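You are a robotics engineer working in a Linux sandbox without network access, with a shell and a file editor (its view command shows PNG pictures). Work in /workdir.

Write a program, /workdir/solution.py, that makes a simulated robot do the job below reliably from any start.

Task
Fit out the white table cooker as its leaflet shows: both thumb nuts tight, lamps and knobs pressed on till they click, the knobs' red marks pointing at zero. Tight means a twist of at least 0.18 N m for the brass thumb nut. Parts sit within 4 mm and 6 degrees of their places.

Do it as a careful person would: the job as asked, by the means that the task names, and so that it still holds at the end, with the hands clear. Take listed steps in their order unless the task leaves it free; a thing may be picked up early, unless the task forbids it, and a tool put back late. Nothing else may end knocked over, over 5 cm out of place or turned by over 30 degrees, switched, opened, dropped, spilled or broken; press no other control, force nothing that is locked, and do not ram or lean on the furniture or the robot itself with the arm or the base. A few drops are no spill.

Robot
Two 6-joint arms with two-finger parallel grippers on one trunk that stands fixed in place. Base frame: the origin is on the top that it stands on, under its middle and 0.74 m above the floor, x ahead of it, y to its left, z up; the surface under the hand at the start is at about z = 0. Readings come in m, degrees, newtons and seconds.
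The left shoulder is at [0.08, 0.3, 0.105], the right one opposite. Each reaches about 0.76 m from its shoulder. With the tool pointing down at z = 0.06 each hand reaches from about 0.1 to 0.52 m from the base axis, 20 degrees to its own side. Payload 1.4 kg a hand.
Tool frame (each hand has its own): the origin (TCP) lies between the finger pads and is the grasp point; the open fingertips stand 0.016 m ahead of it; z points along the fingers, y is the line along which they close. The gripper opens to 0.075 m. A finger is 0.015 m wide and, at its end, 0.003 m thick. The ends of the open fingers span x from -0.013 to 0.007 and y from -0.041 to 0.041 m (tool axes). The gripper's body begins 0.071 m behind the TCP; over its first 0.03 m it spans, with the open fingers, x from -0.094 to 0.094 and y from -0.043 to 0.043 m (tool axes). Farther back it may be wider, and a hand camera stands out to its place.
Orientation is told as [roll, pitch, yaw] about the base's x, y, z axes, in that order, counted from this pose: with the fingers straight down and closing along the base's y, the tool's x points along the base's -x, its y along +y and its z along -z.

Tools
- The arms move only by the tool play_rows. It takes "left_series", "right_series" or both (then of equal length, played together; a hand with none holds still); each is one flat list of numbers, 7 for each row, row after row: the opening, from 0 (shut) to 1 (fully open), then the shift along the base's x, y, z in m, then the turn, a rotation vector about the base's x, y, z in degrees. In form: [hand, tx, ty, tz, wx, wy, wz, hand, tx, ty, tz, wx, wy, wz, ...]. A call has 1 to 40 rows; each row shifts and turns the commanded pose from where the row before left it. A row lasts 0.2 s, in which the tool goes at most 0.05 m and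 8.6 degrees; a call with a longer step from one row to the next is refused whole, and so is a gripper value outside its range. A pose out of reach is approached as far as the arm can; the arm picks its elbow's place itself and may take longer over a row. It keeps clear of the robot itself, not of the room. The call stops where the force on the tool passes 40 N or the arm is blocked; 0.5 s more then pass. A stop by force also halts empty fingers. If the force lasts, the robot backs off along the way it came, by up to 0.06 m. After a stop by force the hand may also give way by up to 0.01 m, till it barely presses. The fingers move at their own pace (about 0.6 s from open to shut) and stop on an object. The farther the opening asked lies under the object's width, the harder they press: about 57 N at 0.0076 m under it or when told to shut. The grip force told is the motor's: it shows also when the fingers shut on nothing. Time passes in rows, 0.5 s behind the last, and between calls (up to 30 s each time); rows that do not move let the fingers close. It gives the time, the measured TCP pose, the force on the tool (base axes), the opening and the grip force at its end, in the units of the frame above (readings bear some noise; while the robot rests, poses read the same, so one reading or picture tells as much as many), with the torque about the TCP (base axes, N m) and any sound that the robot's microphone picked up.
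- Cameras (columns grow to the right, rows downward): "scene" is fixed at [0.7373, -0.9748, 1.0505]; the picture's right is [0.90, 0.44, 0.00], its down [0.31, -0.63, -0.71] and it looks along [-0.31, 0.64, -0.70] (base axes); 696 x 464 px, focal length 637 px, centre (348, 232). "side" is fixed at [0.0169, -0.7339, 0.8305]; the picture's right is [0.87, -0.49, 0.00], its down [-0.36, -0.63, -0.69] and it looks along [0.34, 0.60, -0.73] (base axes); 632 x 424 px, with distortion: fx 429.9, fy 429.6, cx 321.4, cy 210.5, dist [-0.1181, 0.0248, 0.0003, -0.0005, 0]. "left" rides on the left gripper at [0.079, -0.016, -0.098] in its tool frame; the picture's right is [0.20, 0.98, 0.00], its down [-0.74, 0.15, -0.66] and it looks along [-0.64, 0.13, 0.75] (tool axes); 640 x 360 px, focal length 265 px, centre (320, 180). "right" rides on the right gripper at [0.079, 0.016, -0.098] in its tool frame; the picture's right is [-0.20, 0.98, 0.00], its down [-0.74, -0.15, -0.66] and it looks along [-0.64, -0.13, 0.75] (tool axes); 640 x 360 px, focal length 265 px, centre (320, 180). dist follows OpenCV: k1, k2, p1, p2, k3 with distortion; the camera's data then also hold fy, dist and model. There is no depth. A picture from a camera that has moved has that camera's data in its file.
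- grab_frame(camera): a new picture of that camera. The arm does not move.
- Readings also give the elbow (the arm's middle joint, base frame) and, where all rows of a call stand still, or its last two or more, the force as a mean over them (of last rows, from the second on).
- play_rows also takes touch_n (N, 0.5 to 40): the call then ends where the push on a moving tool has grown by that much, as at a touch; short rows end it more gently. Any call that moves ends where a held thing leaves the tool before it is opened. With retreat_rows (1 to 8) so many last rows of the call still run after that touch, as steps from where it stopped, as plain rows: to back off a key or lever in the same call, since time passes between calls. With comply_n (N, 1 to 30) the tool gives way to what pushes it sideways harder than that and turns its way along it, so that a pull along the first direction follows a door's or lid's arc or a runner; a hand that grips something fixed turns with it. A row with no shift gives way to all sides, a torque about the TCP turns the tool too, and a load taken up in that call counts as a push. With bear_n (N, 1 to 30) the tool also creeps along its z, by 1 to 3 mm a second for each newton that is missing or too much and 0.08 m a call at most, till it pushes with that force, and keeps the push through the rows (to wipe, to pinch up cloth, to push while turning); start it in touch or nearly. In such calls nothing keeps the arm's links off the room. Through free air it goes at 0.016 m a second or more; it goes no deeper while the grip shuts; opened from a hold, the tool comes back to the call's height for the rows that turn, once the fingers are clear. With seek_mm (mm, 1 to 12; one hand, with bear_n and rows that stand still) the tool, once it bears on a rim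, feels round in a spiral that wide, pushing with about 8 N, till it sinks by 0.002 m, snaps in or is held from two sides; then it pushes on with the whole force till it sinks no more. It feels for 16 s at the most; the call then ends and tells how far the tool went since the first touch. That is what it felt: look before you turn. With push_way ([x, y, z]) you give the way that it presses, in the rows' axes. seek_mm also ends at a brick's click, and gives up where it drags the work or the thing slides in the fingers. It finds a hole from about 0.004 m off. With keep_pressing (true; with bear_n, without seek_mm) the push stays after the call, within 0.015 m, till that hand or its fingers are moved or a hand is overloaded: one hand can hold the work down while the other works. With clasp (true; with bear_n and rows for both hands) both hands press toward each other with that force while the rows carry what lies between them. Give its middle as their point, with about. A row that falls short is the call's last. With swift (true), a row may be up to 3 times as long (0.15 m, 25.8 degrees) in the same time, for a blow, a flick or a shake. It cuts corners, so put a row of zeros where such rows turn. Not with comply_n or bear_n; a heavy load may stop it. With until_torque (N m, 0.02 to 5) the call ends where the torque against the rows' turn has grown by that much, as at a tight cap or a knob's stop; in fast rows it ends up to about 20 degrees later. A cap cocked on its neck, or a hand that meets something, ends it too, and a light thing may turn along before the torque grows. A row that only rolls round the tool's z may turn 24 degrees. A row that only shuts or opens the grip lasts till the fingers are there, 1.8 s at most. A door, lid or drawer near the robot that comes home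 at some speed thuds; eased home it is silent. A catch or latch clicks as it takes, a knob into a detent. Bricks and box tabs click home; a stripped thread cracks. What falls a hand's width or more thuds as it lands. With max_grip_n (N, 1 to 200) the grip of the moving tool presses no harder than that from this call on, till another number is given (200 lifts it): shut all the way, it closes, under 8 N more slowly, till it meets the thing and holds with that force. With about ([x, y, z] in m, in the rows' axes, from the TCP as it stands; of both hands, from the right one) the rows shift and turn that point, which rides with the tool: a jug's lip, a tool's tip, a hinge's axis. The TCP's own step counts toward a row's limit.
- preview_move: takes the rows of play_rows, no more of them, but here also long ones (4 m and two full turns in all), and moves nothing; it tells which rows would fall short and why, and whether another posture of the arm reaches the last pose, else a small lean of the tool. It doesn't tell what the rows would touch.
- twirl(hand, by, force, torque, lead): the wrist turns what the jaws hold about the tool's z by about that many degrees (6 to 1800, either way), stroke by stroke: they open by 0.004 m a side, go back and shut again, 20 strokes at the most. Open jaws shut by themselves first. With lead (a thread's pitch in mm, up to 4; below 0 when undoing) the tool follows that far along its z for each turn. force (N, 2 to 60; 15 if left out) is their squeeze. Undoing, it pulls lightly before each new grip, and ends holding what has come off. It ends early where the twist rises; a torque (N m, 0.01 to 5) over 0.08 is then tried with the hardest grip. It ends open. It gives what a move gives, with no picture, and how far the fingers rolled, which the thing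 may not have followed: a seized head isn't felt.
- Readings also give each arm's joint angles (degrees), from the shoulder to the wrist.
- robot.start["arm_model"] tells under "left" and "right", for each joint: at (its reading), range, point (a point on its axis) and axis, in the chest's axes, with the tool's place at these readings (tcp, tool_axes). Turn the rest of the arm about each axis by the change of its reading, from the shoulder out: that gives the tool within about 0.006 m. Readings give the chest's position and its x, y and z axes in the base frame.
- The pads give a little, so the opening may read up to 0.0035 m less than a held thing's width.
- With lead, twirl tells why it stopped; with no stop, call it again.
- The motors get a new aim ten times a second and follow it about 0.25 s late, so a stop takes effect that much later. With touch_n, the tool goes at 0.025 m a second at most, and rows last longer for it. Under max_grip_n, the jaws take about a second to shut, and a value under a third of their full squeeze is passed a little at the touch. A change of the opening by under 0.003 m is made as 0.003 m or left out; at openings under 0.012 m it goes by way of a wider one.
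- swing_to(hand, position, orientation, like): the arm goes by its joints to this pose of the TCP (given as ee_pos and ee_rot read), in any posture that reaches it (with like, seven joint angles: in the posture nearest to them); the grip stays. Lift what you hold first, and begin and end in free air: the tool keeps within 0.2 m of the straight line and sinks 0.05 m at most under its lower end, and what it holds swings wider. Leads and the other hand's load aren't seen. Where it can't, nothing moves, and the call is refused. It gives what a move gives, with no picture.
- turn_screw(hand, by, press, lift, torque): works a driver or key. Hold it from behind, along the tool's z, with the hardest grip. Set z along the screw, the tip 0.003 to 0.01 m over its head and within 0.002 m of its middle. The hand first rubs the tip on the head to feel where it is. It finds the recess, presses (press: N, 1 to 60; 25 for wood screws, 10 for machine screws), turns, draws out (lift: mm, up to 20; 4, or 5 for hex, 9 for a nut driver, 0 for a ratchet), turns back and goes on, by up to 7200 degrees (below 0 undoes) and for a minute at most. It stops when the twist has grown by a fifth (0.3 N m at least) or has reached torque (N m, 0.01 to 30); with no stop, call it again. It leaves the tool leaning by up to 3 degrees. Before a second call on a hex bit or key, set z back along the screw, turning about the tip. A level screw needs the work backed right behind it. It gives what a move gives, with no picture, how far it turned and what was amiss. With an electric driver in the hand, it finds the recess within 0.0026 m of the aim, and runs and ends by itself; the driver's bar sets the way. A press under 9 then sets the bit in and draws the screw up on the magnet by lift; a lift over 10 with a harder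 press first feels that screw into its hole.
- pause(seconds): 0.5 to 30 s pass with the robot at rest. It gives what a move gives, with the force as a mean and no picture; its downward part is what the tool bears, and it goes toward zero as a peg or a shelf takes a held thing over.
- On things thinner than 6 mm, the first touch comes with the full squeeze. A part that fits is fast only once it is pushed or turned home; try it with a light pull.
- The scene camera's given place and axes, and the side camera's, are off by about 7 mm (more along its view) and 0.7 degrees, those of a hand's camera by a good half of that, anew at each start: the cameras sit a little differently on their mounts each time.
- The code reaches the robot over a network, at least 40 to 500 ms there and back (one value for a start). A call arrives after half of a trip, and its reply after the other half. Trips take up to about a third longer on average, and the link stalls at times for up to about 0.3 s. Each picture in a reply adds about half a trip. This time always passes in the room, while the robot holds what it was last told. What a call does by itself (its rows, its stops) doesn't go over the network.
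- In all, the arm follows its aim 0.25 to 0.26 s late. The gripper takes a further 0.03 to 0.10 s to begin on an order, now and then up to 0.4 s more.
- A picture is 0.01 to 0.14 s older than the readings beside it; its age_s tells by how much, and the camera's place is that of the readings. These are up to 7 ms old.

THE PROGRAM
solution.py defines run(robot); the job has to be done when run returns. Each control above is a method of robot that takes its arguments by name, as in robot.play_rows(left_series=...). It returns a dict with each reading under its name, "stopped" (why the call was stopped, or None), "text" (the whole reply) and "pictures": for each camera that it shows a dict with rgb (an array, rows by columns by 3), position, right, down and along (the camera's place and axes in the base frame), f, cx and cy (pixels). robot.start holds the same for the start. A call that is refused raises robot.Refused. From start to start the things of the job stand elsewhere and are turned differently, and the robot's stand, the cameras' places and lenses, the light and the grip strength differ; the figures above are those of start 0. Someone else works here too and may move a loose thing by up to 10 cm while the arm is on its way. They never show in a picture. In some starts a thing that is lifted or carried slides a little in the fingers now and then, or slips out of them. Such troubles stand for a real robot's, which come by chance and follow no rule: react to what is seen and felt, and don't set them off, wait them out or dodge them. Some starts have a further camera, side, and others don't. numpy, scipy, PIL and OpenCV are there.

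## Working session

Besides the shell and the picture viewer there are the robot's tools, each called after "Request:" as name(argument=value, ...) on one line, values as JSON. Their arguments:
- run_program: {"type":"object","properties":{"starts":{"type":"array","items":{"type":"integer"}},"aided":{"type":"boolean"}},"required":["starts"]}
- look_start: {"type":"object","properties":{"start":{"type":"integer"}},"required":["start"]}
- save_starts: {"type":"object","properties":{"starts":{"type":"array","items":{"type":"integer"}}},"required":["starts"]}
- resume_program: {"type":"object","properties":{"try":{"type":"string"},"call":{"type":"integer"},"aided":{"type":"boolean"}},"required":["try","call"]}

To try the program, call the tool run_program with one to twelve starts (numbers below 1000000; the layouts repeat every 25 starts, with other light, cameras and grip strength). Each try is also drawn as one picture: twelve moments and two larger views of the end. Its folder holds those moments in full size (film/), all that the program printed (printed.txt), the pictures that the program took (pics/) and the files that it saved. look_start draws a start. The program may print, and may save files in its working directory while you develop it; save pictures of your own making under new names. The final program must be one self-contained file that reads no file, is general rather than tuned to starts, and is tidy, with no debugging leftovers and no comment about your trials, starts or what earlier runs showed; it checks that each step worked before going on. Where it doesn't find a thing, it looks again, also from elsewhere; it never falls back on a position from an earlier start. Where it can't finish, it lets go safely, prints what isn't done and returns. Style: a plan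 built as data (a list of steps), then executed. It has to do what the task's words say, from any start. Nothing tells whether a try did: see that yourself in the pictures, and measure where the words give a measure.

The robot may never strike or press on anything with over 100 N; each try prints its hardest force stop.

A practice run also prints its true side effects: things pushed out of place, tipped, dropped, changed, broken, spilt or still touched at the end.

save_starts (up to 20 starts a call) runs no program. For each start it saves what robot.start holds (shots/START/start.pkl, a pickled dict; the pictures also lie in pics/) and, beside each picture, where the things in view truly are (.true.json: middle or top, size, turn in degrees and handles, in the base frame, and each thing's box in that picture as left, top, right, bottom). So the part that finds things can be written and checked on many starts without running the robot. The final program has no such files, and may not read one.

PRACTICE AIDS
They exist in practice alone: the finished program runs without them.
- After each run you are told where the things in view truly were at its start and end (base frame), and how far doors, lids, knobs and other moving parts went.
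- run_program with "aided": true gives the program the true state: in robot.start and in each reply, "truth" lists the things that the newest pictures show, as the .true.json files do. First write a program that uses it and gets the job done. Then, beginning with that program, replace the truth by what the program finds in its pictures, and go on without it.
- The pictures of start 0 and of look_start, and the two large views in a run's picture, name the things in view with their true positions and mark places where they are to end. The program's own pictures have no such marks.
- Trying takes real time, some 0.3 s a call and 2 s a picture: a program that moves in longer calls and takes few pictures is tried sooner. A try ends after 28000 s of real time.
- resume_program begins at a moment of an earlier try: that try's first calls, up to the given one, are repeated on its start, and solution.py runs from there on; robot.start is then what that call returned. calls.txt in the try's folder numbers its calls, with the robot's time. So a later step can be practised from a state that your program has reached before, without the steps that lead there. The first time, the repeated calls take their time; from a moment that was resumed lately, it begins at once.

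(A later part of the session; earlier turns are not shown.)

```bash
cd /workdir; cat src/a_base.py src/b_arm.py src/g_hand.py
```

```text
import collections
import itertools
import math

import cv2
import numpy as np
from scipy import ndimage
from scipy.spatial.transform import Rotation

cv2.setNumThreads(1)

MM = 0.001
DEG = math.pi / 180
EX, EY, EZ = np.eye(3)
HANDS = ("left", "right")
FAR = 9.0
TRACE = False


# ------------------------------------------------------------------------------------------------
# Frames
# ------------------------------------------------------------------------------------------------

def rot(w):
    """Rotation matrix of a rotation vector."""
    return cv2.Rodrigues(np.asarray(w, float))[0]


def rotvec(R):
    return Rotation.from_matrix(R[:3, :3]).as_rotvec()


def frame(R=None, p=(0, 0, 0)):
    T = np.eye(4)
    if R is not None:
        T[:3, :3] = R
    T[:3, 3] = p
    return T


def shift(x=0.0, y=0.0, z=0.0):
    return frame(None, (x, y, z))


def turn(axis, angle):
    return frame(rot(np.asarray(axis, float) * angle))


def inv(T):
    return frame(T[:3, :3].T, -T[:3, :3].T @ T[:3, 3])


def apply(T, X):
    return np.asarray(X) @ T[:3, :3].T + T[:3, 3]


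def unit(v):
    v = np.asarray(v, float)
    return v / np.maximum(np.linalg.norm(v, axis=-1, keepdims=True), 1e-12)


def norm(v):
    return float(np.linalg.norm(v))


def wrap(angle, period=2 * math.pi):
    return (angle + period / 2) % period - period / 2


def moved(T, step):
    """T shifted by step[:3] and turned about its own origin by step[3:], both in outer axes."""
    return frame(rot(step[3:]) @ T[:3, :3], T[:3, 3] + step[:3])


def gap(A, B):
    """The step that takes frame B to frame A."""
    return np.r_[A[:3, 3] - B[:3, 3], rotvec(A[:3, :3] @ B[:3, :3].T)]


def yaw_of(T):
    return math.atan2(T[1, 0] - T[0, 1], T[0, 0] + T[1, 1])


def angle_between(a, b):
    return math.atan2(norm(np.cross(a, b)), float(np.dot(a, b)))


def swing(a, b):
    """The shortest rotation that takes direction a to direction b."""
    axis = np.cross(a, b)
    if norm(axis) < 1e-9:
        axis = np.cross(a, EX if abs(a[0]) < 0.9 else EY)
    return rot(unit(axis) * angle_between(a, b))


def stiffness(shift_sd, turn_sd):
    """Information matrix of a pose that is known within these deviations."""
    sd = np.r_[np.broadcast_to(shift_sd, 3), np.broadcast_to(turn_sd, 3)]
    return np.diag(sd ** -2.0)


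# ------------------------------------------------------------------------------------------------
# Arm geometry, and the errors that lie between its readings and its true pose
# ------------------------------------------------------------------------------------------------

DOWN = np.diag([-1.0, 1.0, -1.0])
JOINT_LOW = np.array([-140, -60, -60, -178, -86, -118]) * DEG
JOINT_HIGH = np.array([140, 118, 85, -2, 88, 118]) * DEG
SHOULDER_OUT, UPPER_ARM, FOREARM, FOREARM_RISE, WRIST_DROP = 0.02, 0.264, 0.245, 0.06, 0.074
WRIST_TO_TCP = np.array([0.044, 0.0, 0.1663])
LINK_MASS = (1.47, 0.98, 0.47, 0.4, 0.75)


def about_axis(k, angle):
    """Rotation matrices about coordinate axis k, for an array of angles."""
    R = np.zeros(np.shape(angle) + (3, 3))
    i, j = (k + 1) % 3, (k + 2) % 3
    R[..., k, k] = 1
    R[..., i, i] = R[..., j, j] = np.cos(angle)
    R[..., j, i] = np.sin(angle)
    R[..., i, j] = -R[..., j, i]
    return R


class Arm:
    """Joint angles are as the motors read them; true poses are in the frame of the work."""

    BASE, OFFSET, SAG, PLAY, MOUNT = slice(0, 6), slice(6, 12), slice(12, 18), slice(18, 24), slice(24, 30)
    TYPICAL = np.r_[np.zeros(12), np.array([0.04, 0.04, 0.045, 0.45, 0.7, 0.5]) * DEG,
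                    np.array([-0.17, -0.05, -0.04, -0.03, -0.06, -0.04]) * DEG, np.zeros(6)]
    SPREAD = np.r_[0.03, 0.03, 0.01, np.array([1.2, 1.2, 4]) * DEG, np.full(6, 2.2 * DEG),
                   np.array([0.001, 0.02, 0.025, 0.22, 0.35, 0.4]) * DEG, np.full(6, 0.05 * DEG),
                   np.full(3, 4 * MM), np.full(3, 0.35 * DEG)]

    def __init__(self, shoulder, mount):
        self.shoulder, self.mount_drawn = np.array(shoulder), mount
        self.side = np.sign(self.shoulder[1])
        self.error, self.doubt = self.TYPICAL.copy(), np.diag(self.SPREAD ** 2)
        self.white = np.ones(3, np.float32)

    def chain(self, q):
        """Tool frames as read, with the point and axis of each joint, for an array of postures."""
        q = np.asarray(q)
        pitch = np.cumsum(q[..., 1:4], -1)
        heading = about_axis(2, q[..., 0])
        upper, fore, wrist = (heading @ about_axis(1, pitch[..., k]) for k in range(3))
        roll = wrist @ about_axis(0, q[..., 4])
        first = self.shoulder + 0 * heading[..., 0]
        second = first + SHOULDER_OUT * heading[..., 0]
        third = second + UPPER_ARM * upper[..., 2]
        fourth = third + FOREARM * fore[..., 0] + FOREARM_RISE * fore[..., 2]
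        centre = fourth - WRIST_DROP * wrist[..., 2]
        T = np.zeros(q.shape[:-1] + (4, 4))
        T[..., :3, :3] = roll @ about_axis(2, q[..., 5]) @ DOWN
        T[..., :3, 3] = centre + T[..., :3, :3] @ WRIST_TO_TCP
        T[..., 3, 3] = 1
        across = heading[..., 1]
        return (T, np.stack([first, second, third, fourth, centre, centre], -2),
                np.stack([heading[..., 2], across, across, across, wrist[..., 0], roll[..., 2]], -2))

    def solve(self, T):
        """Joint angles for an array of tool frames as read; NaN beyond the arm's length."""
        R = T[..., :3, :3]
        centre = T[..., :3, 3] - R @ WRIST_TO_TCP - self.shoulder
        heading = np.arctan2(centre[..., 1], centre[..., 0])
        M = about_axis(2, -heading) @ R @ DOWN
        pitch = np.arctan2(M[..., 0, 2], M[..., 2, 2])
        out = np.hypot(centre[..., 0], centre[..., 1]) - SHOULDER_OUT + WRIST_DROP * np.sin(pitch)
        up = centre[..., 2] + WRIST_DROP * np.cos(pitch)
        fore = math.hypot(FOREARM, FOREARM_RISE)
        cosine = (out ** 2 + up ** 2 - UPPER_ARM ** 2 - fore ** 2) / (2 * UPPER_ARM * fore)
        bend = np.arccos(np.where(np.abs(cosine) < 1, cosine, np.nan))
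        lean = np.arctan2(out, up) - np.arctan2(fore * np.sin(bend), UPPER_ARM + fore * np.cos(bend))
        elbow = bend - math.atan2(FOREARM, FOREARM_RISE)
        return np.stack([heading, lean, elbow, pitch - lean - elbow, -np.arcsin(np.clip(M[..., 1, 2], -1, 1)),
                         np.arctan2(M[..., 1, 0], M[..., 1, 1])], -1)

    def weight_torque(self, q):
        T, points, axes = self.chain(q)
        middles = [points[..., 1:3, :].mean(-2), points[..., 2:4, :].mean(-2), points[..., 4, :], points[..., 4, :],
                   T[..., :3, 3] + T[..., :3, :3] @ np.array([-0.03, 0, -0.1])]
        torque = np.zeros(np.shape(q))
        for link, (mass, middle) in enumerate(zip(LINK_MASS, middles)):
            lever = middle[..., None, :] - points
            torque[..., :link + 2] += 9.81 * mass * (lever[..., 0] * axes[..., 1]
                                                     - lever[..., 1] * axes[..., 0])[..., :link + 2]
        return torque

    def bend(self, q, way):
        return self.error[self.OFFSET] + self.error[self.SAG] * self.weight_torque(q) + self.error[self.PLAY] * way

    @property
    def base(self):
        return moved(frame(None, self.shoulder), self.error[self.BASE]) @ frame(None, -self.shoulder)

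    @property
    def mount(self):
        return moved(self.mount_drawn, self.error[self.MOUNT])

    def tool(self, q, way=0):
        """True tool frames; way tells in which sense each joint moved last."""
        return self.base @ self.chain(q + self.bend(q, way))[0]

    def posture(self, T, way=0):
        """Joint readings at which the tool truly is at T."""
        q = self.solve(inv(self.base) @ T)
        return q - self.bend(q - self.error[self.OFFSET], way)

    def jacobian(self, q, point=None):
        """Shift of a point (the TCP by default) and turn of the tool, for each joint's turn."""
        T, points, axes = self.chain(q)
        spot = T[:3, 3] if point is None else apply(T, point)
        return np.vstack([np.cross(axes, spot - points).T, axes.T])

    def slopes(self, q, way, point=None):
        """The jacobian of the true arm."""
        return np.kron(np.eye(2), self.base[:3, :3]) @ self.jacobian(q + self.bend(q, way), point)

    def camera_slopes(self, q, way):
        """The true camera frame and its change with each of the errors."""
        T = self.tool(q, way)
        C = T @ self.mount
        by_base = np.eye(6)
        by_base[:3, 3:] = np.cross(np.eye(3), C[:3, 3] - apply(self.base, self.shoulder)).T
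        by_joint = self.slopes(q, way, self.mount[:3, 3])
        return C, np.hstack([by_base, by_joint, by_joint * self.weight_torque(q), by_joint * way,
                             np.kron(np.eye(2), T[:3, :3])])

    def calibrate(self, sightings, mounts=()):
        """Fits the errors to lists of (q, way, camera frame, information) and of (mount frame, information)."""
        for _ in range(5):
            H = np.diag(self.SPREAD ** -2.0)
            g = H @ (self.TYPICAL - self.error)
            for q, way, seen, information in sightings:
                C, slopes = self.camera_slopes(q, way)
                H += slopes.T @ information @ slopes
                g += slopes.T @ information @ gap(seen, C)
            for seen, information in mounts:
                H[self.MOUNT, self.MOUNT] += information
                g[self.MOUNT] += information @ gap(seen, self.mount)
            self.error = self.error + np.linalg.solve(H, g)
        self.doubt = np.linalg.inv(H)


def room_in_joints(q):
    """How far the joints are from their limits, for an array of postures."""
    return np.nan_to_num(np.minimum(q - JOINT_LOW, JOINT_HIGH - q), nan=-1).min(-1)


# ------------------------------------------------------------------------------------------------
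# Moving a hand
# ------------------------------------------------------------------------------------------------

class Trouble(Exception):
    """Something did not go as planned; what is known has been updated, and the step may be tried again."""


def gripper_points():
    """Points of the fingertips and of the rest of the hand; the last column tells with which finger they move."""
    tips, rest = [], []
    for z in (16, 13, 10, 7, 3, -1, -5, -10, -15, -20, -27, -34, -42, -50, -58, -66):
        front, back, thick, thin = (np.interp(-z, -FINGER[:, 0], FINGER[:, k]) for k in range(1, 5))
        for x in np.linspace(back, front, int((front - back) / (3.8 if z > -22 else 9)) + 2):
            for s, y in itertools.product((1, -1), (0, np.interp(x, (back, front), (thin, thick)) + 0.3)):
                (tips if z > -22 else rest).append((x, s * y, z, s))
    rest += [(x, y, -69, 0) for x in np.linspace(-94, 24, 12) for y in np.linspace(-44, 44, 9)]
    rest += [(79 + x, y, -98 + z, 0) for x in (-15, 0, 15) for y in (-31, -16, 0, 16, 31) for z in (-14, 14)]
    rest += [(-44 + 50 * math.cos(a), 50 * math.sin(a), z, 0) for a in np.arange(12) * 30 * DEG for z in (-100, -170)]
    return np.array(tips) * [MM, MM, MM, 1], np.array(rest) * [MM, MM, MM, 1]


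TIP_POINTS, BODY_POINTS = gripper_points()


def headroom(points, tools, widths, terrain, layer):
    """For each tool frame, the least height of these points of the hand above a layer of the terrain."""
    X = points[:, :3] @ np.swapaxes(tools[:, :3, :3], 1, 2) + tools[:, None, :3, 3]
    X += points[:, 3:] * (tools[:, :3, 1] * np.reshape(widths, (-1, 1)) / 2)[:, None]
    return (X[..., 2] - layer[terrain.cell(X)]).min(1)


class Hand:
    """Drives one arm in its joints, making up for their friction and their steady errors."""

    FRICTION = np.array([0.24, 0.62, 0.45, 0.36, 0.40, 0.38]) * DEG
    SPRINGS = np.array([80.0, 80, 80, 10, 10, 10])
    FULL_WIDTH = 75 * MM
    FARTHEST = 0.45

    def __init__(self, robot, name):
        self.robot, self.name, self.side = robot, name, 1 if name == "left" else -1
        mount = inv(self.read_pose(robot.start)) @ camera_frame(robot.start["pictures"][name])
        self.arm, self.snaps = Arm([0.06, 0.3 * self.side, 0.105], mount), 0
        self.note(robot.start)
        self.sent, self.bias, self.way = self.q.copy(), np.zeros(6), np.zeros(6)
        self.opening, self.adrift = 1.0, True
        self.held = self.in_hand = self.as_gripped = self.held_width = None
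        self.parked = False
        if TRACE: self.log = []

    def read_pose(self, reply):
        R = Rotation.from_euler("xyz", reply[self.name + "_ee_rot"], degrees=True).as_matrix()
        return frame(R @ DOWN, reply[self.name + "_ee_pos"])

    def note(self, reply):
        self.reply = reply
        self.q = self.arm.solve(self.read_pose(reply))
        self.width = reply[self.name + "_grip_width"]
        self.torque = reply[self.name + "_moment"][2]
        self.snaps += str(reply.get("heard")).count("snap") - str(reply.get("heard")).count("pop")
        if TRACE and reply.get("heard"): trace("HEARD", reply["heard"])

    @property
    def tool(self):
        return self.arm.tool(self.q, self.way)

    def view(self):
        picture = self.robot.grab_frame(camera=self.name)["pictures"][self.name]
        return View(self.arm, picture, self.way, self.width)

    def lose_track(self):
        """After a stop, the commanded pose is only known to be near the measured one."""
        self.sent, self.adrift = self.q + self.bias, True

    def regain_track(self):
        """In free air: commands the present pose outright, so that the commanded pose is known again."""
        T = self.arm.chain(self.q + self.bias)[0]
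        angles = Rotation.from_matrix(T[:3, :3] @ DOWN).as_euler("xyz", degrees=True)
        try:
            self.sent = self.q + self.bias
            self.note(self.robot.swing_to(hand=self.name, position=T[:3, 3].tolist(), orientation=angles.tolist(),
                                          like=list(self.reply[self.name + "_joint angles"])))
        except self.robot.Refused:
            pass
        self.adrift = False

    def play(self, aims, **options):
        """Plays a row for each aim of the motors, and more where a step is too long."""
        aims = np.clip(aims, JOINT_LOW - 1.5 * DEG, JOINT_HIGH + 1.5 * DEG)
        frames = self.arm.chain(np.array([self.sent, *aims]))[0]
        rows = []
        for step in map(gap, frames[1:], frames):
            parts = int(max(norm(step[:3]) / 0.048, norm(step[3:]) / (8.3 * DEG))) + 1
            rows += [[self.opening, *step[:3] / parts, *step[3:] / DEG / parts]] * parts
        if not np.isfinite(rows).all():
            raise Trouble("a pose is out of reach")
        self.parked = False
        for first in range(0, len(rows), 40):
            try:
                self.note(self.robot.play_rows(**{self.name + "_series": np.ravel(rows[first:first + 40]).tolist()},
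                                               **options))
                stopped = self.reply["stopped"]
            except self.robot.Refused as refusal:
                stopped = str(refusal)
            if stopped:
                self.lose_track()
                raise Trouble(f"the {self.name} arm was stopped: {stopped}")
        self.sent = aims[-1]

    def load(self, q, force, point=None):
        """How far the aims must lead the joints for the tool to exert a force at one of its points."""
        return force @ self.arm.jacobian(q, point)[:3] / self.SPRINGS

    def weight(self, q):
        if not self.held or not self.held.kind.mass:
            return 0
        return self.load(q, 9.81 * self.held.kind.mass * EZ, apply(self.in_hand, self.held.kind.shape.middle))

    @property
    def idle(self):
        """The aims under which the joints stay where they are and the tool presses on nothing."""
        return self.q + self.bias + self.weight(self.q)

    def follow(self, path, pace=1.0, last=0.1, heed=1.2 * DEG, bear=0.0, **options):
        """Runs along postures, easing in and out and bearing down by some newtons.

        It learns from where it ends, unless a joint misses by more than heed, which is put down to a touch.
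        """
        path = np.array([self.q, *path])
        frames = self.arm.chain(path)[0]
        steps = np.array(list(map(gap, frames[1:], frames))) if np.isfinite(path).all() else None
        if steps is None:
            raise Trouble("a pose is out of reach")
        sizes = np.maximum(np.linalg.norm(steps[:, :3], axis=1) / 0.036, np.linalg.norm(steps[:, 3:], axis=1) / 0.11)
        length = np.r_[0, np.cumsum(sizes + 1e-6)]
        marks, step = [length[-1]], last
        while marks[-1] > 0:
            marks.append(marks[-1] - step)
            step = min(pace, step + 0.25, 0.25 + 0.5 * marks[-1])
        aims, trailing = [], self.q
        for mark in marks[-2::-1]:
            q = np.array([np.interp(mark, length, column) for column in path.T])
            trailing = trailing.clip(q - 0.1 * DEG, q + 0.1 * DEG)
            sense = (q - trailing) / (0.1 * DEG)
            self.way = np.where(np.abs(sense) > 0.9, np.sign(sense), self.way)
            aims.append(q + sense * self.FRICTION + self.bias + self.weight(q) + self.load(q, -bear * EZ))
        self.play(aims, **options)
        miss = path[-1] - self.q
        if TRACE: self.log.append((path[-1].copy(), miss.copy(), self.bias.copy(), sense.copy(), heed, last, path[-1] - path[0]))
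        if np.abs(miss).max() < heed:
            self.bias = self.bias + miss - 0.65 * miss.clip(-0.35 * DEG, 0.35 * DEG)
        if np.abs(self.bias).max() > 2.5 * DEG:
            if TRACE: trace("BIAS RESET", self.bias / DEG)
            self.bias = np.zeros(6)
            self.lose_track()

    def line(self, start, end, count=8):
        """Postures along a straight line of the tool, without its start."""
        step = gap(end, start)
        return self.arm.posture(np.array([moved(start, step * (k + 1) / count) for k in range(count)]), self.way)

    def rise(self, start, height):
        """Postures straight up from a tool frame, as far as the joints allow."""
        path = self.line(start, shift(z=height) @ start)
        return path[:np.argmin(np.r_[room_in_joints(path) > 0.5 * DEG, False])]

    def clearance(self, tools, terrain, width=None):
        """Least height of the hand, and of what it holds, above the terrain with its margins."""
        width = width or max(self.width, self.opening * self.FULL_WIDTH)
        room = headroom(np.vstack([TIP_POINTS[::3], BODY_POINTS]), tools, width, terrain, terrain.cruise)
        if not self.held:
            return room
        X = apply(self.in_hand, np.vstack([self.held.kind.skin[0], self.held.kind.shape.points[::8]]))
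        return np.minimum(room, headroom(np.c_[X, X[:, 0] * 0], tools, width, terrain, terrain.wide))

    def arch(self, start, end, terrain, margin):
        """Postures from one to another, with the shoulder leaning back as far as it takes to pass over things."""
        share = np.r_[0, np.linspace(0, 1, 12 + int(np.abs(end - start).max() / (4 * DEG))), 1]
        path = start + (end - start) * share[:, None]
        if self.held:
            tools = self.arm.tool(path)
            chord = tools[0, 0, 3] + (tools[-1, 0, 3] - tools[0, 0, 3]) * share
            tools[:, 0, 3] = np.minimum(tools[:, 0, 3], np.maximum(chord, self.FARTHEST))
            drawn_in = self.arm.posture(tools)
            path = np.where((room_in_joints(drawn_in) > 0)[:, None], drawn_in, path)
        for _ in range(12):
            tools = self.arm.tool(path)
            short = (margin - self.clearance(tools, terrain))[1:-1].clip(0, 0.03)
            if short.max() < 2 * MM:
                return path
            lever = np.linalg.norm(tools[1:-1, :2, 3] - self.arm.shoulder[:2], axis=1)
            back = ndimage.maximum_filter1d(short / np.maximum(lever, 0.2), 5)
            path[1:-1, 1] -= np.maximum(back, ndimage.uniform_filter1d(back, 7))
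        return None

    def travel(self, goal, terrain, drop=0.0, margin=12 * MM, **options):
        """Goes up clear of things, over them, and straight down by drop to a tool frame."""
        here = self.tool
        low = margin - self.clearance(here[None], terrain)[0]
        if self.adrift:
            if low > 0:
                self.follow(self.rise(here, low + 5 * MM))
            self.regain_track()
            here, low = self.tool, 0
        up = self.rise(here, low + 3 * MM) if low > 0 else np.zeros((0, 6))
        end = self.arm.posture(goal, self.way)
        drop = max(drop, margin + 3 * MM - self.clearance(goal[None], terrain)[0])
        down = np.vstack([self.rise(goal, drop)[::-1], end]) if drop > 0 else end[None]
        start = up[-1] if len(up) else self.q
        over = self.arch(start, down[0], terrain, margin)
        if over is None:
            halves = [self.arch(a, b, terrain, margin) for a, b in ((start, self.ready()), (self.ready(), down[0]))]
            if any(half is None for half in halves):
                raise Trouble("there is no free way for the arm")
            over = np.vstack(halves)
        self.follow(np.vstack([up, over, down]), heed=math.inf, **options)

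    def move(self, goal, **options):
        self.follow(self.line(self.tool, goal), **options)

    def lift(self, height):
        """Goes straight up, out of touch with things."""
        path = self.rise(self.tool, height)
        if len(path):
            self.follow(path, last=0.25, heed=0)

    def park(self, terrain):
        if not self.parked:
            self.travel(self.arm.tool(self.ready(20)), terrain, last=0.3)
            self.parked = True

    def ready(self, heading=0.0):
        return np.array([heading * self.side, 8, 0, -10, 0, 0]) * DEG

    def set_opening(self, width, **options):
        self.opening = float(np.clip(width / self.FULL_WIDTH, 0, 1))
        self.play([self.sent], **options)

    def push(self, force, rocking=0.0):
        """Builds up a downward force on the fingertips, and then lets a sideways one go twice round."""
        aim = self.idle + self.load(self.q, -force * EZ, FINGERTIP * EZ)
        ways = [rot(EZ * angle * DEG) @ EX for angle in range(0, 720, 30)] if rocking else []
        self.play([self.sent + (aim - self.sent) * share for share in (1 / 3, 2 / 3, 1)]
                  + [aim + self.load(self.q, rocking * way, FINGERTIP * EZ) for way in ways] + [aim])

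    def twist(self, start, angle):
        """Turns the tool to an angle from a frame, about the upright between its fingertips."""
        about = shift(*apply(start, (FINGERTIP - 4 * MM) * EZ))
        self.move(about @ turn(EZ, angle) @ inv(about) @ start, heed=0)

    def lean_for(self, drop, point):
        """The turn of the shoulder alone that lowers a point of the tool by so much."""
        return np.eye(6)[1] * drop / -self.arm.slopes(self.q, self.way, point)[2, 1]

    def poise(self, tool, point, height):
        """Comes down from above to where the shoulder alone would lower the tool by height to a frame."""
        poised = self.arm.tool(self.arm.posture(tool, self.way) - self.lean_for(height, point), self.way)
        top = shift(z=15 * MM) @ poised
        up = self.rise(self.tool, top[2, 3] - self.tool[2, 3]) if top[2, 3] > self.tool[2, 3] + 8 * MM else []
        self.follow([*up, *self.line(top, poised)])

    def ease_off(self, point, height):
        """Raises a point of the tool to a height by the shoulder alone, so that the other joints stay as they are."""
        aim = self.idle - np.eye(6)[1] * self.FRICTION
        for _ in range(4):
            short = height - apply(self.tool, point)[2]
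            if short < 3 * MM:
                break
            aim = aim - self.lean_for(short, point)
            self.play([aim, aim])
            self.way[1] = -1

    def dab(self, tool, point, past, yaw_matters):
        """From just above a tool frame: shakes the wrist into line, then lowers the tool past it by the shoulder.

        The dying shake leaves the wrist's joints at their aims, where friction would stop them short.
        """
        miss = np.r_[apply(tool, point) - apply(self.tool, point), gap(tool, self.tool)[3:]]
        weights = 1 / np.array([0.1 * MM, 0.1 * MM, 0.1 * MM, 2 * DEG, 2 * DEG, (0.2 if yaw_matters else 2) * DEG])
        wrist, shoulder = np.array([0, 0, 0, 1, 1, 1]), np.eye(6)[1]
        slopes = self.arm.slopes(self.q, self.way, point) * (wrist + shoulder)
        turns = np.linalg.lstsq(slopes * weights[:, None], miss * weights, rcond=None)[0]
        lined_up, lean = self.idle + turns * wrist, turns * shoulder + self.lean_for(past, point)
        self.play([lined_up + wrist * angle * DEG for angle in (1.3, -1.0, 0.75, -0.55, 0.35, -0.15)]
                  + [lined_up + shoulder * self.FRICTION + lean * share for share in (0.45, 0.75, 1)])
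        self.way = self.way * (1 - wrist - shoulder) + shoulder

    def viewpoints(self, points, count, terrain, taken=(), nearest=0.13, margin=25 * MM, variety=0.0):
        """Tool frames from which these points are best told apart in depth, given the views already taken."""
        rng = np.random.default_rng(len(taken) + count)
        n, mount = 2500, self.arm.mount
        tools = np.tile(np.eye(4), (n, 1, 1))
        tools[:, :3, :3] = (Rotation.from_rotvec(rng.normal(0, 0.3, (n, 3)) * [1, 1, 0]).as_matrix()
                            @ about_axis(2, rng.uniform(-math.pi, math.pi, n)) @ DOWN)
        sight = unit(np.c_[rng.uniform(-0.4, 0.4, n), rng.uniform(-0.35, -0.1, n), np.ones(n)])
        seen = apply(mount, sight * rng.uniform(nearest, nearest + 0.1, (n, 1)))
        tools[:, :3, 3] = points[rng.integers(len(points), size=n)] - np.einsum("nij,nj->ni", tools[:, :3, :3], seen)
        tools = tools[room_in_joints(self.arm.posture(tools)) > 3 * DEG][:500]
        tools = tools[self.clearance(tools, terrain, self.FULL_WIDTH) > margin][:250]
        cameras = np.array([view.frame for view in taken] + list(tools @ mount)).reshape(-1, 4, 4)
        sight = points - cameras[:, None, :3, 3]
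        local = sight @ cameras[:, :3, :3]
        u, v = (local[..., k] / np.maximum(local[..., 2], 1e-3) for k in (0, 1))
        shown = (np.abs(u) < 1.05) & (v > -0.55) & (v < np.where(np.abs(u) < 0.75, 0.08, 0.5))
        rays = unit(sight)
        for back in (8, 16, 28, 45):
            X = points - rays * back * MM
            shown &= X[..., 2] > terrain.height(X)
        weight = shown * np.abs(rays[..., 2]) / np.maximum(np.sum(sight ** 2, -1), nearest ** 2) ** 1.5 * 0.2 ** 3
        gain = weight[..., None, None] * (np.eye(3) - rays[..., :, None] * rays[..., None, :])
        known, gain = gain[:len(taken)].sum(0) + 0.08 * np.eye(3), gain[len(taken):]
        postures, chosen = self.arm.posture(tools), []
        for _ in range(min(count, len(tools))):
            before = np.array([self.q] + [view.q for view in taken] + list(postures[chosen]))
            novelty = np.linalg.norm((postures[:, None] - before) * [0.5, 0.5, 0.5, 1, 2, 0.4], axis=2).min(1)
            chosen.append(np.argmax(np.log(np.linalg.det(known + gain)).mean(1) + variety * novelty))
            known = known + gain[chosen[-1]]
        chosen.sort(key=lambda k: postures[k, 5] * np.sign(-self.q[5]))
        return list(tools[chosen])
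```

```bash
cd /workdir; cat src/d_models.py src/j_job.py
```

```text
# ------------------------------------------------------------------------------------------------
# The things, in millimetres
# ------------------------------------------------------------------------------------------------

# Cross-sections of a finger from the tip back: z, camera side, far side, thickness at each of the two.
FINGER = np.array([[14.2, 6.2, -5.3, 2.7, 2], [-8.5, 5.8, -23.6, 6.7, 4], [-25, 7, -34.2, 11.2, 6],
                   [-42.5, 6.4, -49.2, 20.4, 8], [-56, 9, -62, 23, 10], [-68, 15, -94, 24, 12]])


def gripper_solids(side, width):
    """The fingers and what the hand's own camera sees of the body, in the tool frame."""
    half = width / 2 / MM
    solids = [box((-60, 22), (-48, 48), (-92, -66), "finger", step=FAR)]
    for s in (1, -1):
        rings = [np.array([(back, s * half, z), (front, s * half, z), (front, s * (half + thick), z),
                           (back, s * (half + thin), z)]) * MM for z, front, back, thick, thin in FINGER]
        solids += [Solid(a, b, "finger") for a, b in zip(rings, rings[1:])]
        solids.append(box((-60, 17), sorted((s * (half - 40), s * (half + 31))), (-76, -62), "finger", step=FAR))
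    return solids


REGULATOR_AT, CAPACITOR_AT, TERMINAL_AT, ELEMENT_AT, STUD_AT = (106, 98), (66, 0), (-112, 0), (-14, 98), (106, 166)
LAMP_AT = 28
PEGS_AT = [(ELEMENT_AT[0] + 52 * math.cos(a * DEG), s * ELEMENT_AT[1] + 52 * math.sin(a * DEG))
           for s in (1, -1) for a in (120, 240, 0)]


def pan_solids():
    solids = [box((-142, 142), (-202, 202), (5, 8), "floor", step=FAR)]
    pockets = [(CAPACITOR_AT, 8.5, 14, 8.4), (TERMINAL_AT, 12, 22, 10.3)]
    for s in (1, -1):
        solids += [box(sorted((s * 143, s * 140)), (-203, 203), (5, 29), "wall", top="rim", step=5 * MM),
                   box((-143, 143), sorted((s * 203, s * 200)), (5, 29), "wall", top="rim", step=5 * MM),
                   drum(8, (8, 36.2), "steel", (STUD_AT[0], s * STUD_AT[1]), sides=6, top="shine"),
                   drum(2.5, (36.2, 53), "shine", (STUD_AT[0], s * STUD_AT[1]), sides=10)]
        solids += [drum(3, (8, 42), "steel", (-110.4, s * ELEMENT_AT[1] + y), sides=10, top="shine")
                   for y in (-23.5, 23.5)]
        for angle in (45, 135, 225, 315):
            place = shift(ELEMENT_AT[0] * MM, s * ELEMENT_AT[1] * MM) @ turn(EZ, angle * DEG)
            stem, flare = box((84, 85.5), (-6, 6), (8, 34), "steel"), box((87.7, 89), (-6, 6), (0, 39), "steel")
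            solids += [stem.at(place), Solid(stem.high, flare.high, "shine").at(place)]
        pockets.append(((REGULATOR_AT[0], s * REGULATOR_AT[1]), 18, 22, 10.4))
    for ((x, y), wide, long, mouth), s in itertools.product(pockets, (1, -1)):
        solids.append(box((x - wide - 2.6, x + wide + 2.6), sorted((y + s * long, y + s * (long + 2.6))), (8, 14),
                          "black", step=2.1 * MM))
        solids += [box(sorted((x + r * wide, x + r * (wide + 2.6))), sorted((y + s * mouth, y + s * (long + 2.6))),
                       (8, 14), "black", step=2.1 * MM) for r in (1, -1)]
    return solids + [drum(3.5, (8, 18.5), "steel", at, sides=10, top="shine") for at in PEGS_AT]


def board_solids(long, wide):
    return [box((-long, long), (-wide, wide), (0, 7.6), "edge", top="board", step=6 * MM)]


def rack_solids():
    """The board with the holder for the lamps and the pegs for the springs."""
    solids = board_solids(174.5, 99.5) + [box((71.4, 165.8), (55.1, 84.8), (7, 28), "edge", top="board", step=3 * MM)]
    for x in (94, 146):
        solids.append(drum(5.6, (11, 28.1), "bore", (x, 70), sides=10, hollow=True))
        solids += [drum(3.2, (7, 16), "edge", (x, y), top="board", sides=10) for y in (-70, -24, 22)]
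    return solids


def rest_solids():
    return board_solids(28, 197) + [box((-22, 22), (y - 9, y + 9), (7, 24), "edge") for y in (-130, 130)]


def bench_solids():
    """The bench top, with its origin on the front edge."""
    return [box((-1000, 0), (-1000, 1000), (-40, 0), "table", step=10 * MM)]


def stand_solids():
    """The robot's own pole, and the plates and feet of its arms."""
    solids = [drum(57, (0, 45), "liner", step=FAR), drum(40, (45, 400), "liner", step=FAR)]
    for y in (-300, 300):
        solids += [box((22, 98), (y - 100, y + 100), (0, 6), "panel", step=FAR),
                   drum(48, (6, 160), "finger", (60, y), step=FAR)]
    return solids


def regulator_solids():
    solids = [box((-16.8, 16.8), (-20.8, 20.8), (0, 17.2), "case"),
              box((-16.8, 16.8), (-20.8, 20.8), (17.2, 23), "mirror", top="plate"),
              box((7.4, 16.4), (-19.8, 19.8), (22, 23.1), "blue"), box((15, 16.9), (-16, 16), (5, 13.6), "blue"),
              drum(3, (23, 46.5), "mirror", sides=10, top="shine")]
    return solids + [box((-13.8, -12.8), (y - 3, y + 3), (23, 26), "brass") for y in (-13.8, 13.8)]


def terminal_solids():
    solids = [box((-10.8, 10.8), (-20.8, 20.8), (0, 18.6), "white")]
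    for y in (-13, 0, 13):
        solids += [drum(3.3, (18, 18.9), "brass", (0, y), sides=10),
                   drum(2.8, (-10.9, 10.9), "black", (-7.8, y), sides=10).at(turn(EY, 90 * DEG))]
    return solids


def element_solids():
    solids = hoop(68.6, 80.7, (8.7, 27.2), "liner", top="ring", step=4 * MM)
    solids += hoop(80.7, 82.6, (0, 19), "mirror", step=4 * MM)
    return solids + [drum(80, (0, 8.7), "coil", step=FAR), box((-105.2, -84.4), (-17.8, 17.8), (6, 24.4), "ceramic"),
                     box((-102.2, -87.4), (-14.8, 14.8), (24, 24.9), "lid"),
                     box((-69, 25), (-1.6, 1.6), (17, 20), "rim", step=4 * MM)]


def panel_solids():
    solids = [box((-28, 28), (-185, 185), (0, 3), "panel", step=4 * MM)]
    for s, paint in ((-1, "orange"), (1, "red")):
        solids += [drum(11.3, (2, 3.1), paint, (0, s * LAMP_AT)), drum(5.5, (2, 3.2), "bore", (0, s * LAMP_AT)),
                   drum(4.9, (2, 3.1), "bore", (0, s * REGULATOR_AT[1]), sides=12),
                   drum(3.5, (2, 3.1), "bore", (0, s * STUD_AT[1]), sides=10)]
    return solids


def nut_solids():
    return [drum(13.1, (5, 14), "brass", sides=20), drum(6.2, (0, 5), "brass"),
            drum(2.6, (-0.1, 14.1), "bore", sides=10)]


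def lamp_solids(paint, side):
    return [drum(3.3, (0, 4), "black", taper=-1.4, sides=12), drum(4.7, (4, 17), "black", sides=12),
            drum(7.6, (17, 19), "mirror"), drum(7.3, (19, 27.3), side, top=paint)]


def knob_solids():
    return [drum(16.9, (0, 16.2), "white", taper=0.4, sides=24), box((-16, -1.7), (-1.45, 1.45), (17.3, 17.5), "red"),
            box((-17.1, -14), (-1.45, 1.45), (4, 15.8), "red"), drum(3.2, (-0.1, 1), "bore", sides=10)]


class Kind:
    """A sort of thing: its shape, the turns that leave it the same, how it may lie and how it may be held.

    ups are its own directions that may point up at rest; rests those with which it may be put down.
    A pinch is a point (mm), the direction along
    which the fingers close on it, the width there, and how far past the point their tips may reach.
    alike are the moves that keep its outline; the paints in marks, seen against those in plain, tell them apart.
    """

    def __init__(self, name, solids, same=1, either_end=False, is_round=False, ups=(EZ,), pinches=(), mass=0.0,
                 alike=(), marks=(), plain=(), rests=None):
        self.name, self.shape, self.is_round, self.mass = name, Shape(solids), is_round, mass
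        self.ups = [unit(up) for up in ups]
        self.rests = [unit(up) for up in rests or ups]
        self.spins, self.squeeze = same > 2, 200 if mass else 30
        turns = [turn(EZ, 2 * math.pi * k / same) for k in range(same)]
        flip = frame(None, self.shape.middle) @ turn(EX, math.pi) @ frame(None, -self.shape.middle)
        self.same = np.array(turns + [flip @ T for T in turns] * either_end)
        self.skin = self.shape.skin(300 if self.shape.reach > 0.05 else 100)
        self.feet = self.shape.points[::len(self.shape.points) // 120 + 1]
        self.alike, self.height = np.array(alike), self.shape.corners[:, 2].max()
        if marks:
            dense = self.shape.skin(600)
            marked = np.isin(dense[2], [PAINT[name] for name in marks])
            self.marks, self.plain = [column[marked] for column in dense], np.array([PAINT[name] for name in plain])
        if not pinches:
            return
        grasps = []
        angles = np.arange(-15, 16, 7.5) if mass else np.arange(-180, 180, 7.5)
        for (point, closing, width, depths), sense, angle in itertools.product(pinches, (1, -1), angles * DEG):
            across = sense * unit(closing)
            along = rot(across * angle) @ -EZ
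            grasps += [(frame(np.c_[np.cross(across, along), across, along],
                              np.array(point) * MM + along * (depth * MM - FINGERTIP)), width * MM, depth * MM)
                       for depth in depths]
        self.grasps, self.widths, self.depths = map(np.array, zip(*grasps))

    def resting(self, up, yaw=0.0, spin=0.0):
        """Its frames, for arrays of angles, with the middle above the origin and the lowest corner at height 0."""
        tipped = swing(up, EZ)
        T = np.zeros(np.shape(yaw) + (4, 4))
        T[..., :3, :3] = about_axis(2, yaw) @ tipped @ about_axis(2, spin + 0 * yaw)
        T[..., :2, 3] = -(T[..., :3, :3] @ self.shape.middle)[..., :2]
        T[..., 2, 3], T[..., 3, 3] = -(self.shape.corners @ tipped[2]).min(), 1
        return T


def all_round(radius, height, width, depths, count):
    """Pinches at equal angles about a thing's axis."""
    return [((radius * math.cos(a), radius * math.sin(a), height), (math.cos(a), math.sin(a), 0), width, depths)
            for a in np.arange(count) * (2 if radius else 1) * math.pi / count]


def turns_about(axis, count, height=0.0):
    """Turns at equal angles about an axis through a point of a thing's own z axis."""
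    return [shift(z=height * MM) @ turn(axis, 2 * math.pi * k / count) @ shift(z=-height * MM) for k in range(count)]


FINGERTIP = 15 * MM
PAN, BOARD, RACK = Kind("pan", pan_solids()), Kind("board", board_solids(173, 105)), Kind("rack", rack_solids())
REST, STAND, BENCH = Kind("rest", rest_solids()), Kind("stand", stand_solids()), Kind("bench", bench_solids())
SPRING = Kind("support spring", [drum(7.2, (0, 19.8), "spring")], 24, True, True, (EZ, EX),
              [((0, 0, z), EY, 15, (3, 7)) for z in (10, 14)])
CAPACITOR = Kind("capacitor", [box((-7.4, 7.4), (-12.9, 12.9), (0, 22), "yellow")], 2, True, False, (EZ, EX, EY),
                 [((0, 0, z), way, width, (3, 7)) for z in (11, 15) for way, width in ((EX, 15), (EY, 26))])
TERMINAL = Kind("terminal block", terminal_solids(), 2, ups=(EZ, EX, EY, -EZ),
                pinches=[((0, 0, z), way, width, (3, 7)) for z in (10, 14) for way, width in ((EX, 22), (EY, 42))],
                alike=turns_about(EY, 4, 9.3), marks=("brass", "black"), plain=("white",))
REGULATOR = Kind("energy regulator", regulator_solids(), ups=(EZ, EX, -EX, EY, -EY),
                 pinches=[((0, 0, z), way, width, (3, 7)) for z in (12, 16) for way, width in ((EX, 34), (EY, 42))],
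                 alike=turns_about(EZ, 2), marks=("blue",), plain=("case", "plate", "mirror"))
ELEMENT = Kind("element", element_solids(), is_round=True, pinches=all_round(75.5, 19, 14, (3.5,), 24), mass=0.3,
               alike=turns_about(EZ, 120), marks=("lid",), plain=("table", "board", "ring", "coil", "panel"))
PANEL = Kind("control panel", panel_solids(), mass=0.17,
             pinches=[((0, y, 1.5), EX, 56, (6, 9)) for y in (-50, -25, 0, 25, 50)], marks=("orange", "red"), plain=("panel",),
             alike=[shift(y=y * MM) @ T for y in range(-150, 151, 3) for T in turns_about(EZ, 2)])
NUT = Kind("thumb nut", nut_solids(), 24, False, True, (EZ, -EZ, EX, (5, 0, 7)), [((0, 0, 9.5), EY, 26, (3, 6))],
           rests=(EZ, EX))
LAMPS = {paint: Kind(paint + " lamp", lamp_solids(paint, side), 24, False, True, (EZ, -EZ, (5, 0, 1)),
                     [((0, 0, 23), EY, 15, (3, 5)), ((0, 0, 9), EY, 10, (3,))], rests=((5, 0, 1),))
         for paint, side in (("orange", "amber"), ("red", "ruby"))}
KNOB = Kind("knob", knob_solids(), 1, False, True, (EZ, -EZ, EX), all_round(0, 9.5, 34, (3, 7), 12),
            alike=[A @ B for A in turns_about(EX, 2, 8.1) for B in turns_about(EZ, 90)], marks=("red", "bore"), plain=("white",))


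# ------------------------------------------------------------------------------------------------
# Keeping track of the things
# ------------------------------------------------------------------------------------------------

class Bench:
    """The hands, what they know of the things on the bench, and their ways of looking."""

    def __init__(self, robot):
        self.hands = [Hand(robot, name) for name in HANDS[::-1]]
        self.things, self.pan = [], None

    def others(self, thing):
        return [other for other in self.things if other is not thing]

    def loose(self):
        return [thing for thing in self.things if thing.kind in PARTS and not thing.slot]

    def missing(self):
        kinds = list(PARTS)
        for thing in self.things + [hand.held for hand in self.hands if hand.held]:
            if thing.kind in kinds:
                kinds.remove(thing.kind)
        return kinds

    def make_way(self, hand):
        """Parks the other hand, and gives the terrain."""
        terrain = Terrain(self.things)
        for other in self.hands:
            if other is not hand:
                other.park(terrain)
        return terrain

    def survey(self):
        """Finds the pan, calibrates both arms on it, and finds the bench, the boards and the parts."""
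        self.things, self.pan = [], None
        unknown = Terrain([Thing(BENCH, shift(0.65, z=0.06)), Thing(STAND, np.eye(4))])
        for hand in self.hands:
            hand.park(unknown)
        views = {hand: self.calibrate(hand, unknown) for hand in self.hands}
        everything = sum(views.values(), [])
        pan = self.pan.pose
        self.things += [Thing(BENCH, find_front_edge(everything, pan)), Thing(STAND, self.hands[0].arm.base)]
        for hand, kind in zip(self.hands, (RACK, BOARD)):
            pose = find_board(kind, views[hand][-7:], self.things, apply(pan, [-0.03, 0.335 * hand.side, 0]))
            if pose is not None:
                self.things.append(Thing(kind, pose))
        self.things += search(PARTS, everything, self.things, pan[:2, 3] - (0.03, 0), (0.23, 0.56))
        self.things += [Thing(REST, shift(*thing.pose[:2, 3]) @ turn(EZ, yaw_of(thing.pose)))
                        for thing in self.things if thing.kind is PANEL]
        if TRACE: self.views = everything; trace("missing", [k.name for k in self.missing()])

    def calibrate(self, hand, terrain):
        calibration, views = Calibration(hand.arm), []
        for x, y in ((0.33, 0.03), (0.33, 0.12), (0.25, 0.0), (0.42, 0.05), (0.33, -0.08)):
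            centre = np.array([x, y * hand.side, 0])
            area = grid(centre, (0.14, 0.16), 0.04, 0.07).reshape(-1, 3)
            hand.travel(hand.viewpoints(area, 1, terrain, nearest=0.17, margin=0.05)[0], terrain, margin=0.04)
            views.append(hand.view())
            seen = calibration.find_pan(views[-1], centre)
            if seen is not None:
                break
        else:
            raise Trouble("the cooker's pan is not to be found")
        if self.pan is None:
            self.pan = Thing(PAN, shift(*seen[:2, 3]) @ turn(EZ, yaw_of(seen)))
            self.things.append(self.pan)
        pan = self.pan.pose
        calibration.add(views[-1], pan, seen)
        bare = Terrain([Thing(BENCH, shift(0.65)), Thing(STAND, np.eye(4)), self.pan])
        bare.cruise = terrain.cruise
        areas = ((-0.04, 0.05), (0.2, 0.14), 7, 1.2), ((0, 0.36), (0.19, 0.15), 7, 0.0)
        for (x, y), half, count, variety in areas:
            area = grid(pan[:2, 3] + (x, y * hand.side), half, 0.03, 0.02).reshape(-1, 3)
            for k, tool in enumerate(hand.viewpoints(area, count, bare, views, 0.15, 0.03, variety)):
                hand.opening = (0.25, 0.6, 1.0)[k % 3] if y < 0.2 else 0.0
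                hand.travel(tool, terrain, margin=0.025)
                views.append(hand.view())
                calibration.add(views[-1], pan)
        calibration.finish(views, pan)
        hand.park(terrain)
        return views

    def look(self, points, count, nearest=0.11, margin=12 * MM, taken=()):
        """Pictures of some points from several sides, taken by the nearer hand."""
        hand = self.hands[int(points[:, 1].mean() > self.pan.pose[1, 3])]
        terrain, views = self.make_way(hand), []
        for tool in hand.viewpoints(points, count, terrain, taken, nearest, margin):
            hand.travel(tool, terrain, margin=margin, last=0.25)
            views.append(hand.view())
        return views

    def inspect(self, thing):
        """Looks closely at how a loose thing lies; forgets it if it is not there."""
        kind, others = thing.kind, self.others(thing)
        points = apply(thing.pose, kind.feet[::12])
        points[:, 2] = points[:, 2].max() + MM
        scenes = {view: Scene(view, others) for view in self.look(points, 3, max(0.11, kind.shape.reach))}
        found = identify([kind], thing.middle, scenes, others, Terrain(others), np.random.default_rng(0), thing.pose)
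        if TRACE: trace("inspect", kind.name, found and (round(found.support, 2), mmdeg(gap(found.pose, thing.pose)), found.pose[2, :3]), [show(v, [found or thing]) for v in scenes])
        if not found:
            self.lost(thing)
        thing.pose, thing.sure = found.pose, True

    def lost(self, thing):
        """Forgets a thing and looks for it round where it was."""
        self.things = self.others(thing)
        self.rescan(thing.middle[:2], (0.13, 0.13))
        raise Trouble(f"the {thing.kind.name} was not where it had been")

    def rescan(self, centre, half, count=6):
        """Looks over an area anew: checks the loose things known there and searches it for the missing ones."""
        terrain = Terrain(self.things)
        points = grid(centre, half, 0.025).reshape(-1, 3)
        points[:, 2] = terrain.near[terrain.cell(points)] + 8 * MM
        points = points[(points[:, 2] > 0) & (points[:, 2] < 0.08) & (points[:, 0] > 0.1)]
        if not len(points):
            return
        views = self.look(points, count, 0.14, 25 * MM)
        scenes = [Scene(view, [thing for thing in self.things if thing not in self.loose()]) for view in views]
        for thing in self.loose():
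            gain, area = evidence(thing.kind, thing.pose[None], scenes)
            if area[0] > thing.kind.shape.reach ** 2 and gain[0] < 0.3 * area[0]:
                self.things.remove(thing)
        self.things += search(self.missing(), views, self.things, centre, half)
        if TRACE: trace("rescan", centre, "missing", [k.name for k in self.missing()], [show(v, self.loose(), False) for v in views])

    def find(self, kind):
        """The loose things of a kind, after searching the whole bench if none is known."""
        for x, y in itertools.product((0.07, -0.13), (-0.36, 0.36, -0.12, 0.12)):
            if any(thing.kind is kind for thing in self.loose()):
                break
            self.rescan(self.pan.pose[:2, 3] + (x, y), (0.13, 0.17))
        things = [thing for thing in self.loose() if thing.kind is kind]
        if not things:
            raise Trouble(f"no {kind.name} is to be found")
        return things

    def sight_pan(self, view, held=()):
        """The move from where the cooker is believed to stand to where this view shows it."""
        pan = self.pan.pose
        firmness = firm_in(view.frame, pan, 1.2 * MM, 0.3 * DEG)
        around = among(self.others(self.pan) + list(held))
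        fit = Fit(PAN.shape, pan, [view], firmness, (5, 3, 2, 2), around)
        if fit.support < 0.45 and fit.count > 60:
            firmness = firm_at(PAN, pan, [15 * MM, 15 * MM, MM], [0.3 * DEG, 0.3 * DEG, 3 * DEG])
            starts = [shift(*spot) @ pan for spot in grid((0, 0), (8 * MM, 8 * MM), 7.9 * MM).reshape(-1, 3)]
            wider = max((Fit(PAN.shape, start, [view], firmness, (12, 8, 5, 3, 2), around, pan) for start in starts),
                        key=lambda fit: fit.support)
            if TRACE: trace("PAN WIDER sup %.2f -> %.2f" % (fit.support, wider.support), mmdeg(gap(wider.pose, pan)), show(view, [Thing(PAN, wider.pose)]))
            fit = wider if wider.support > max(fit.support + 0.15, 0.5) else fit
        if TRACE: trace("pan sup %.2f n %.0f" % (fit.support, fit.count), mmdeg(gap(fit.pose @ inv(pan) @ view.tool, view.tool)))
        return fit.pose @ inv(pan)
```

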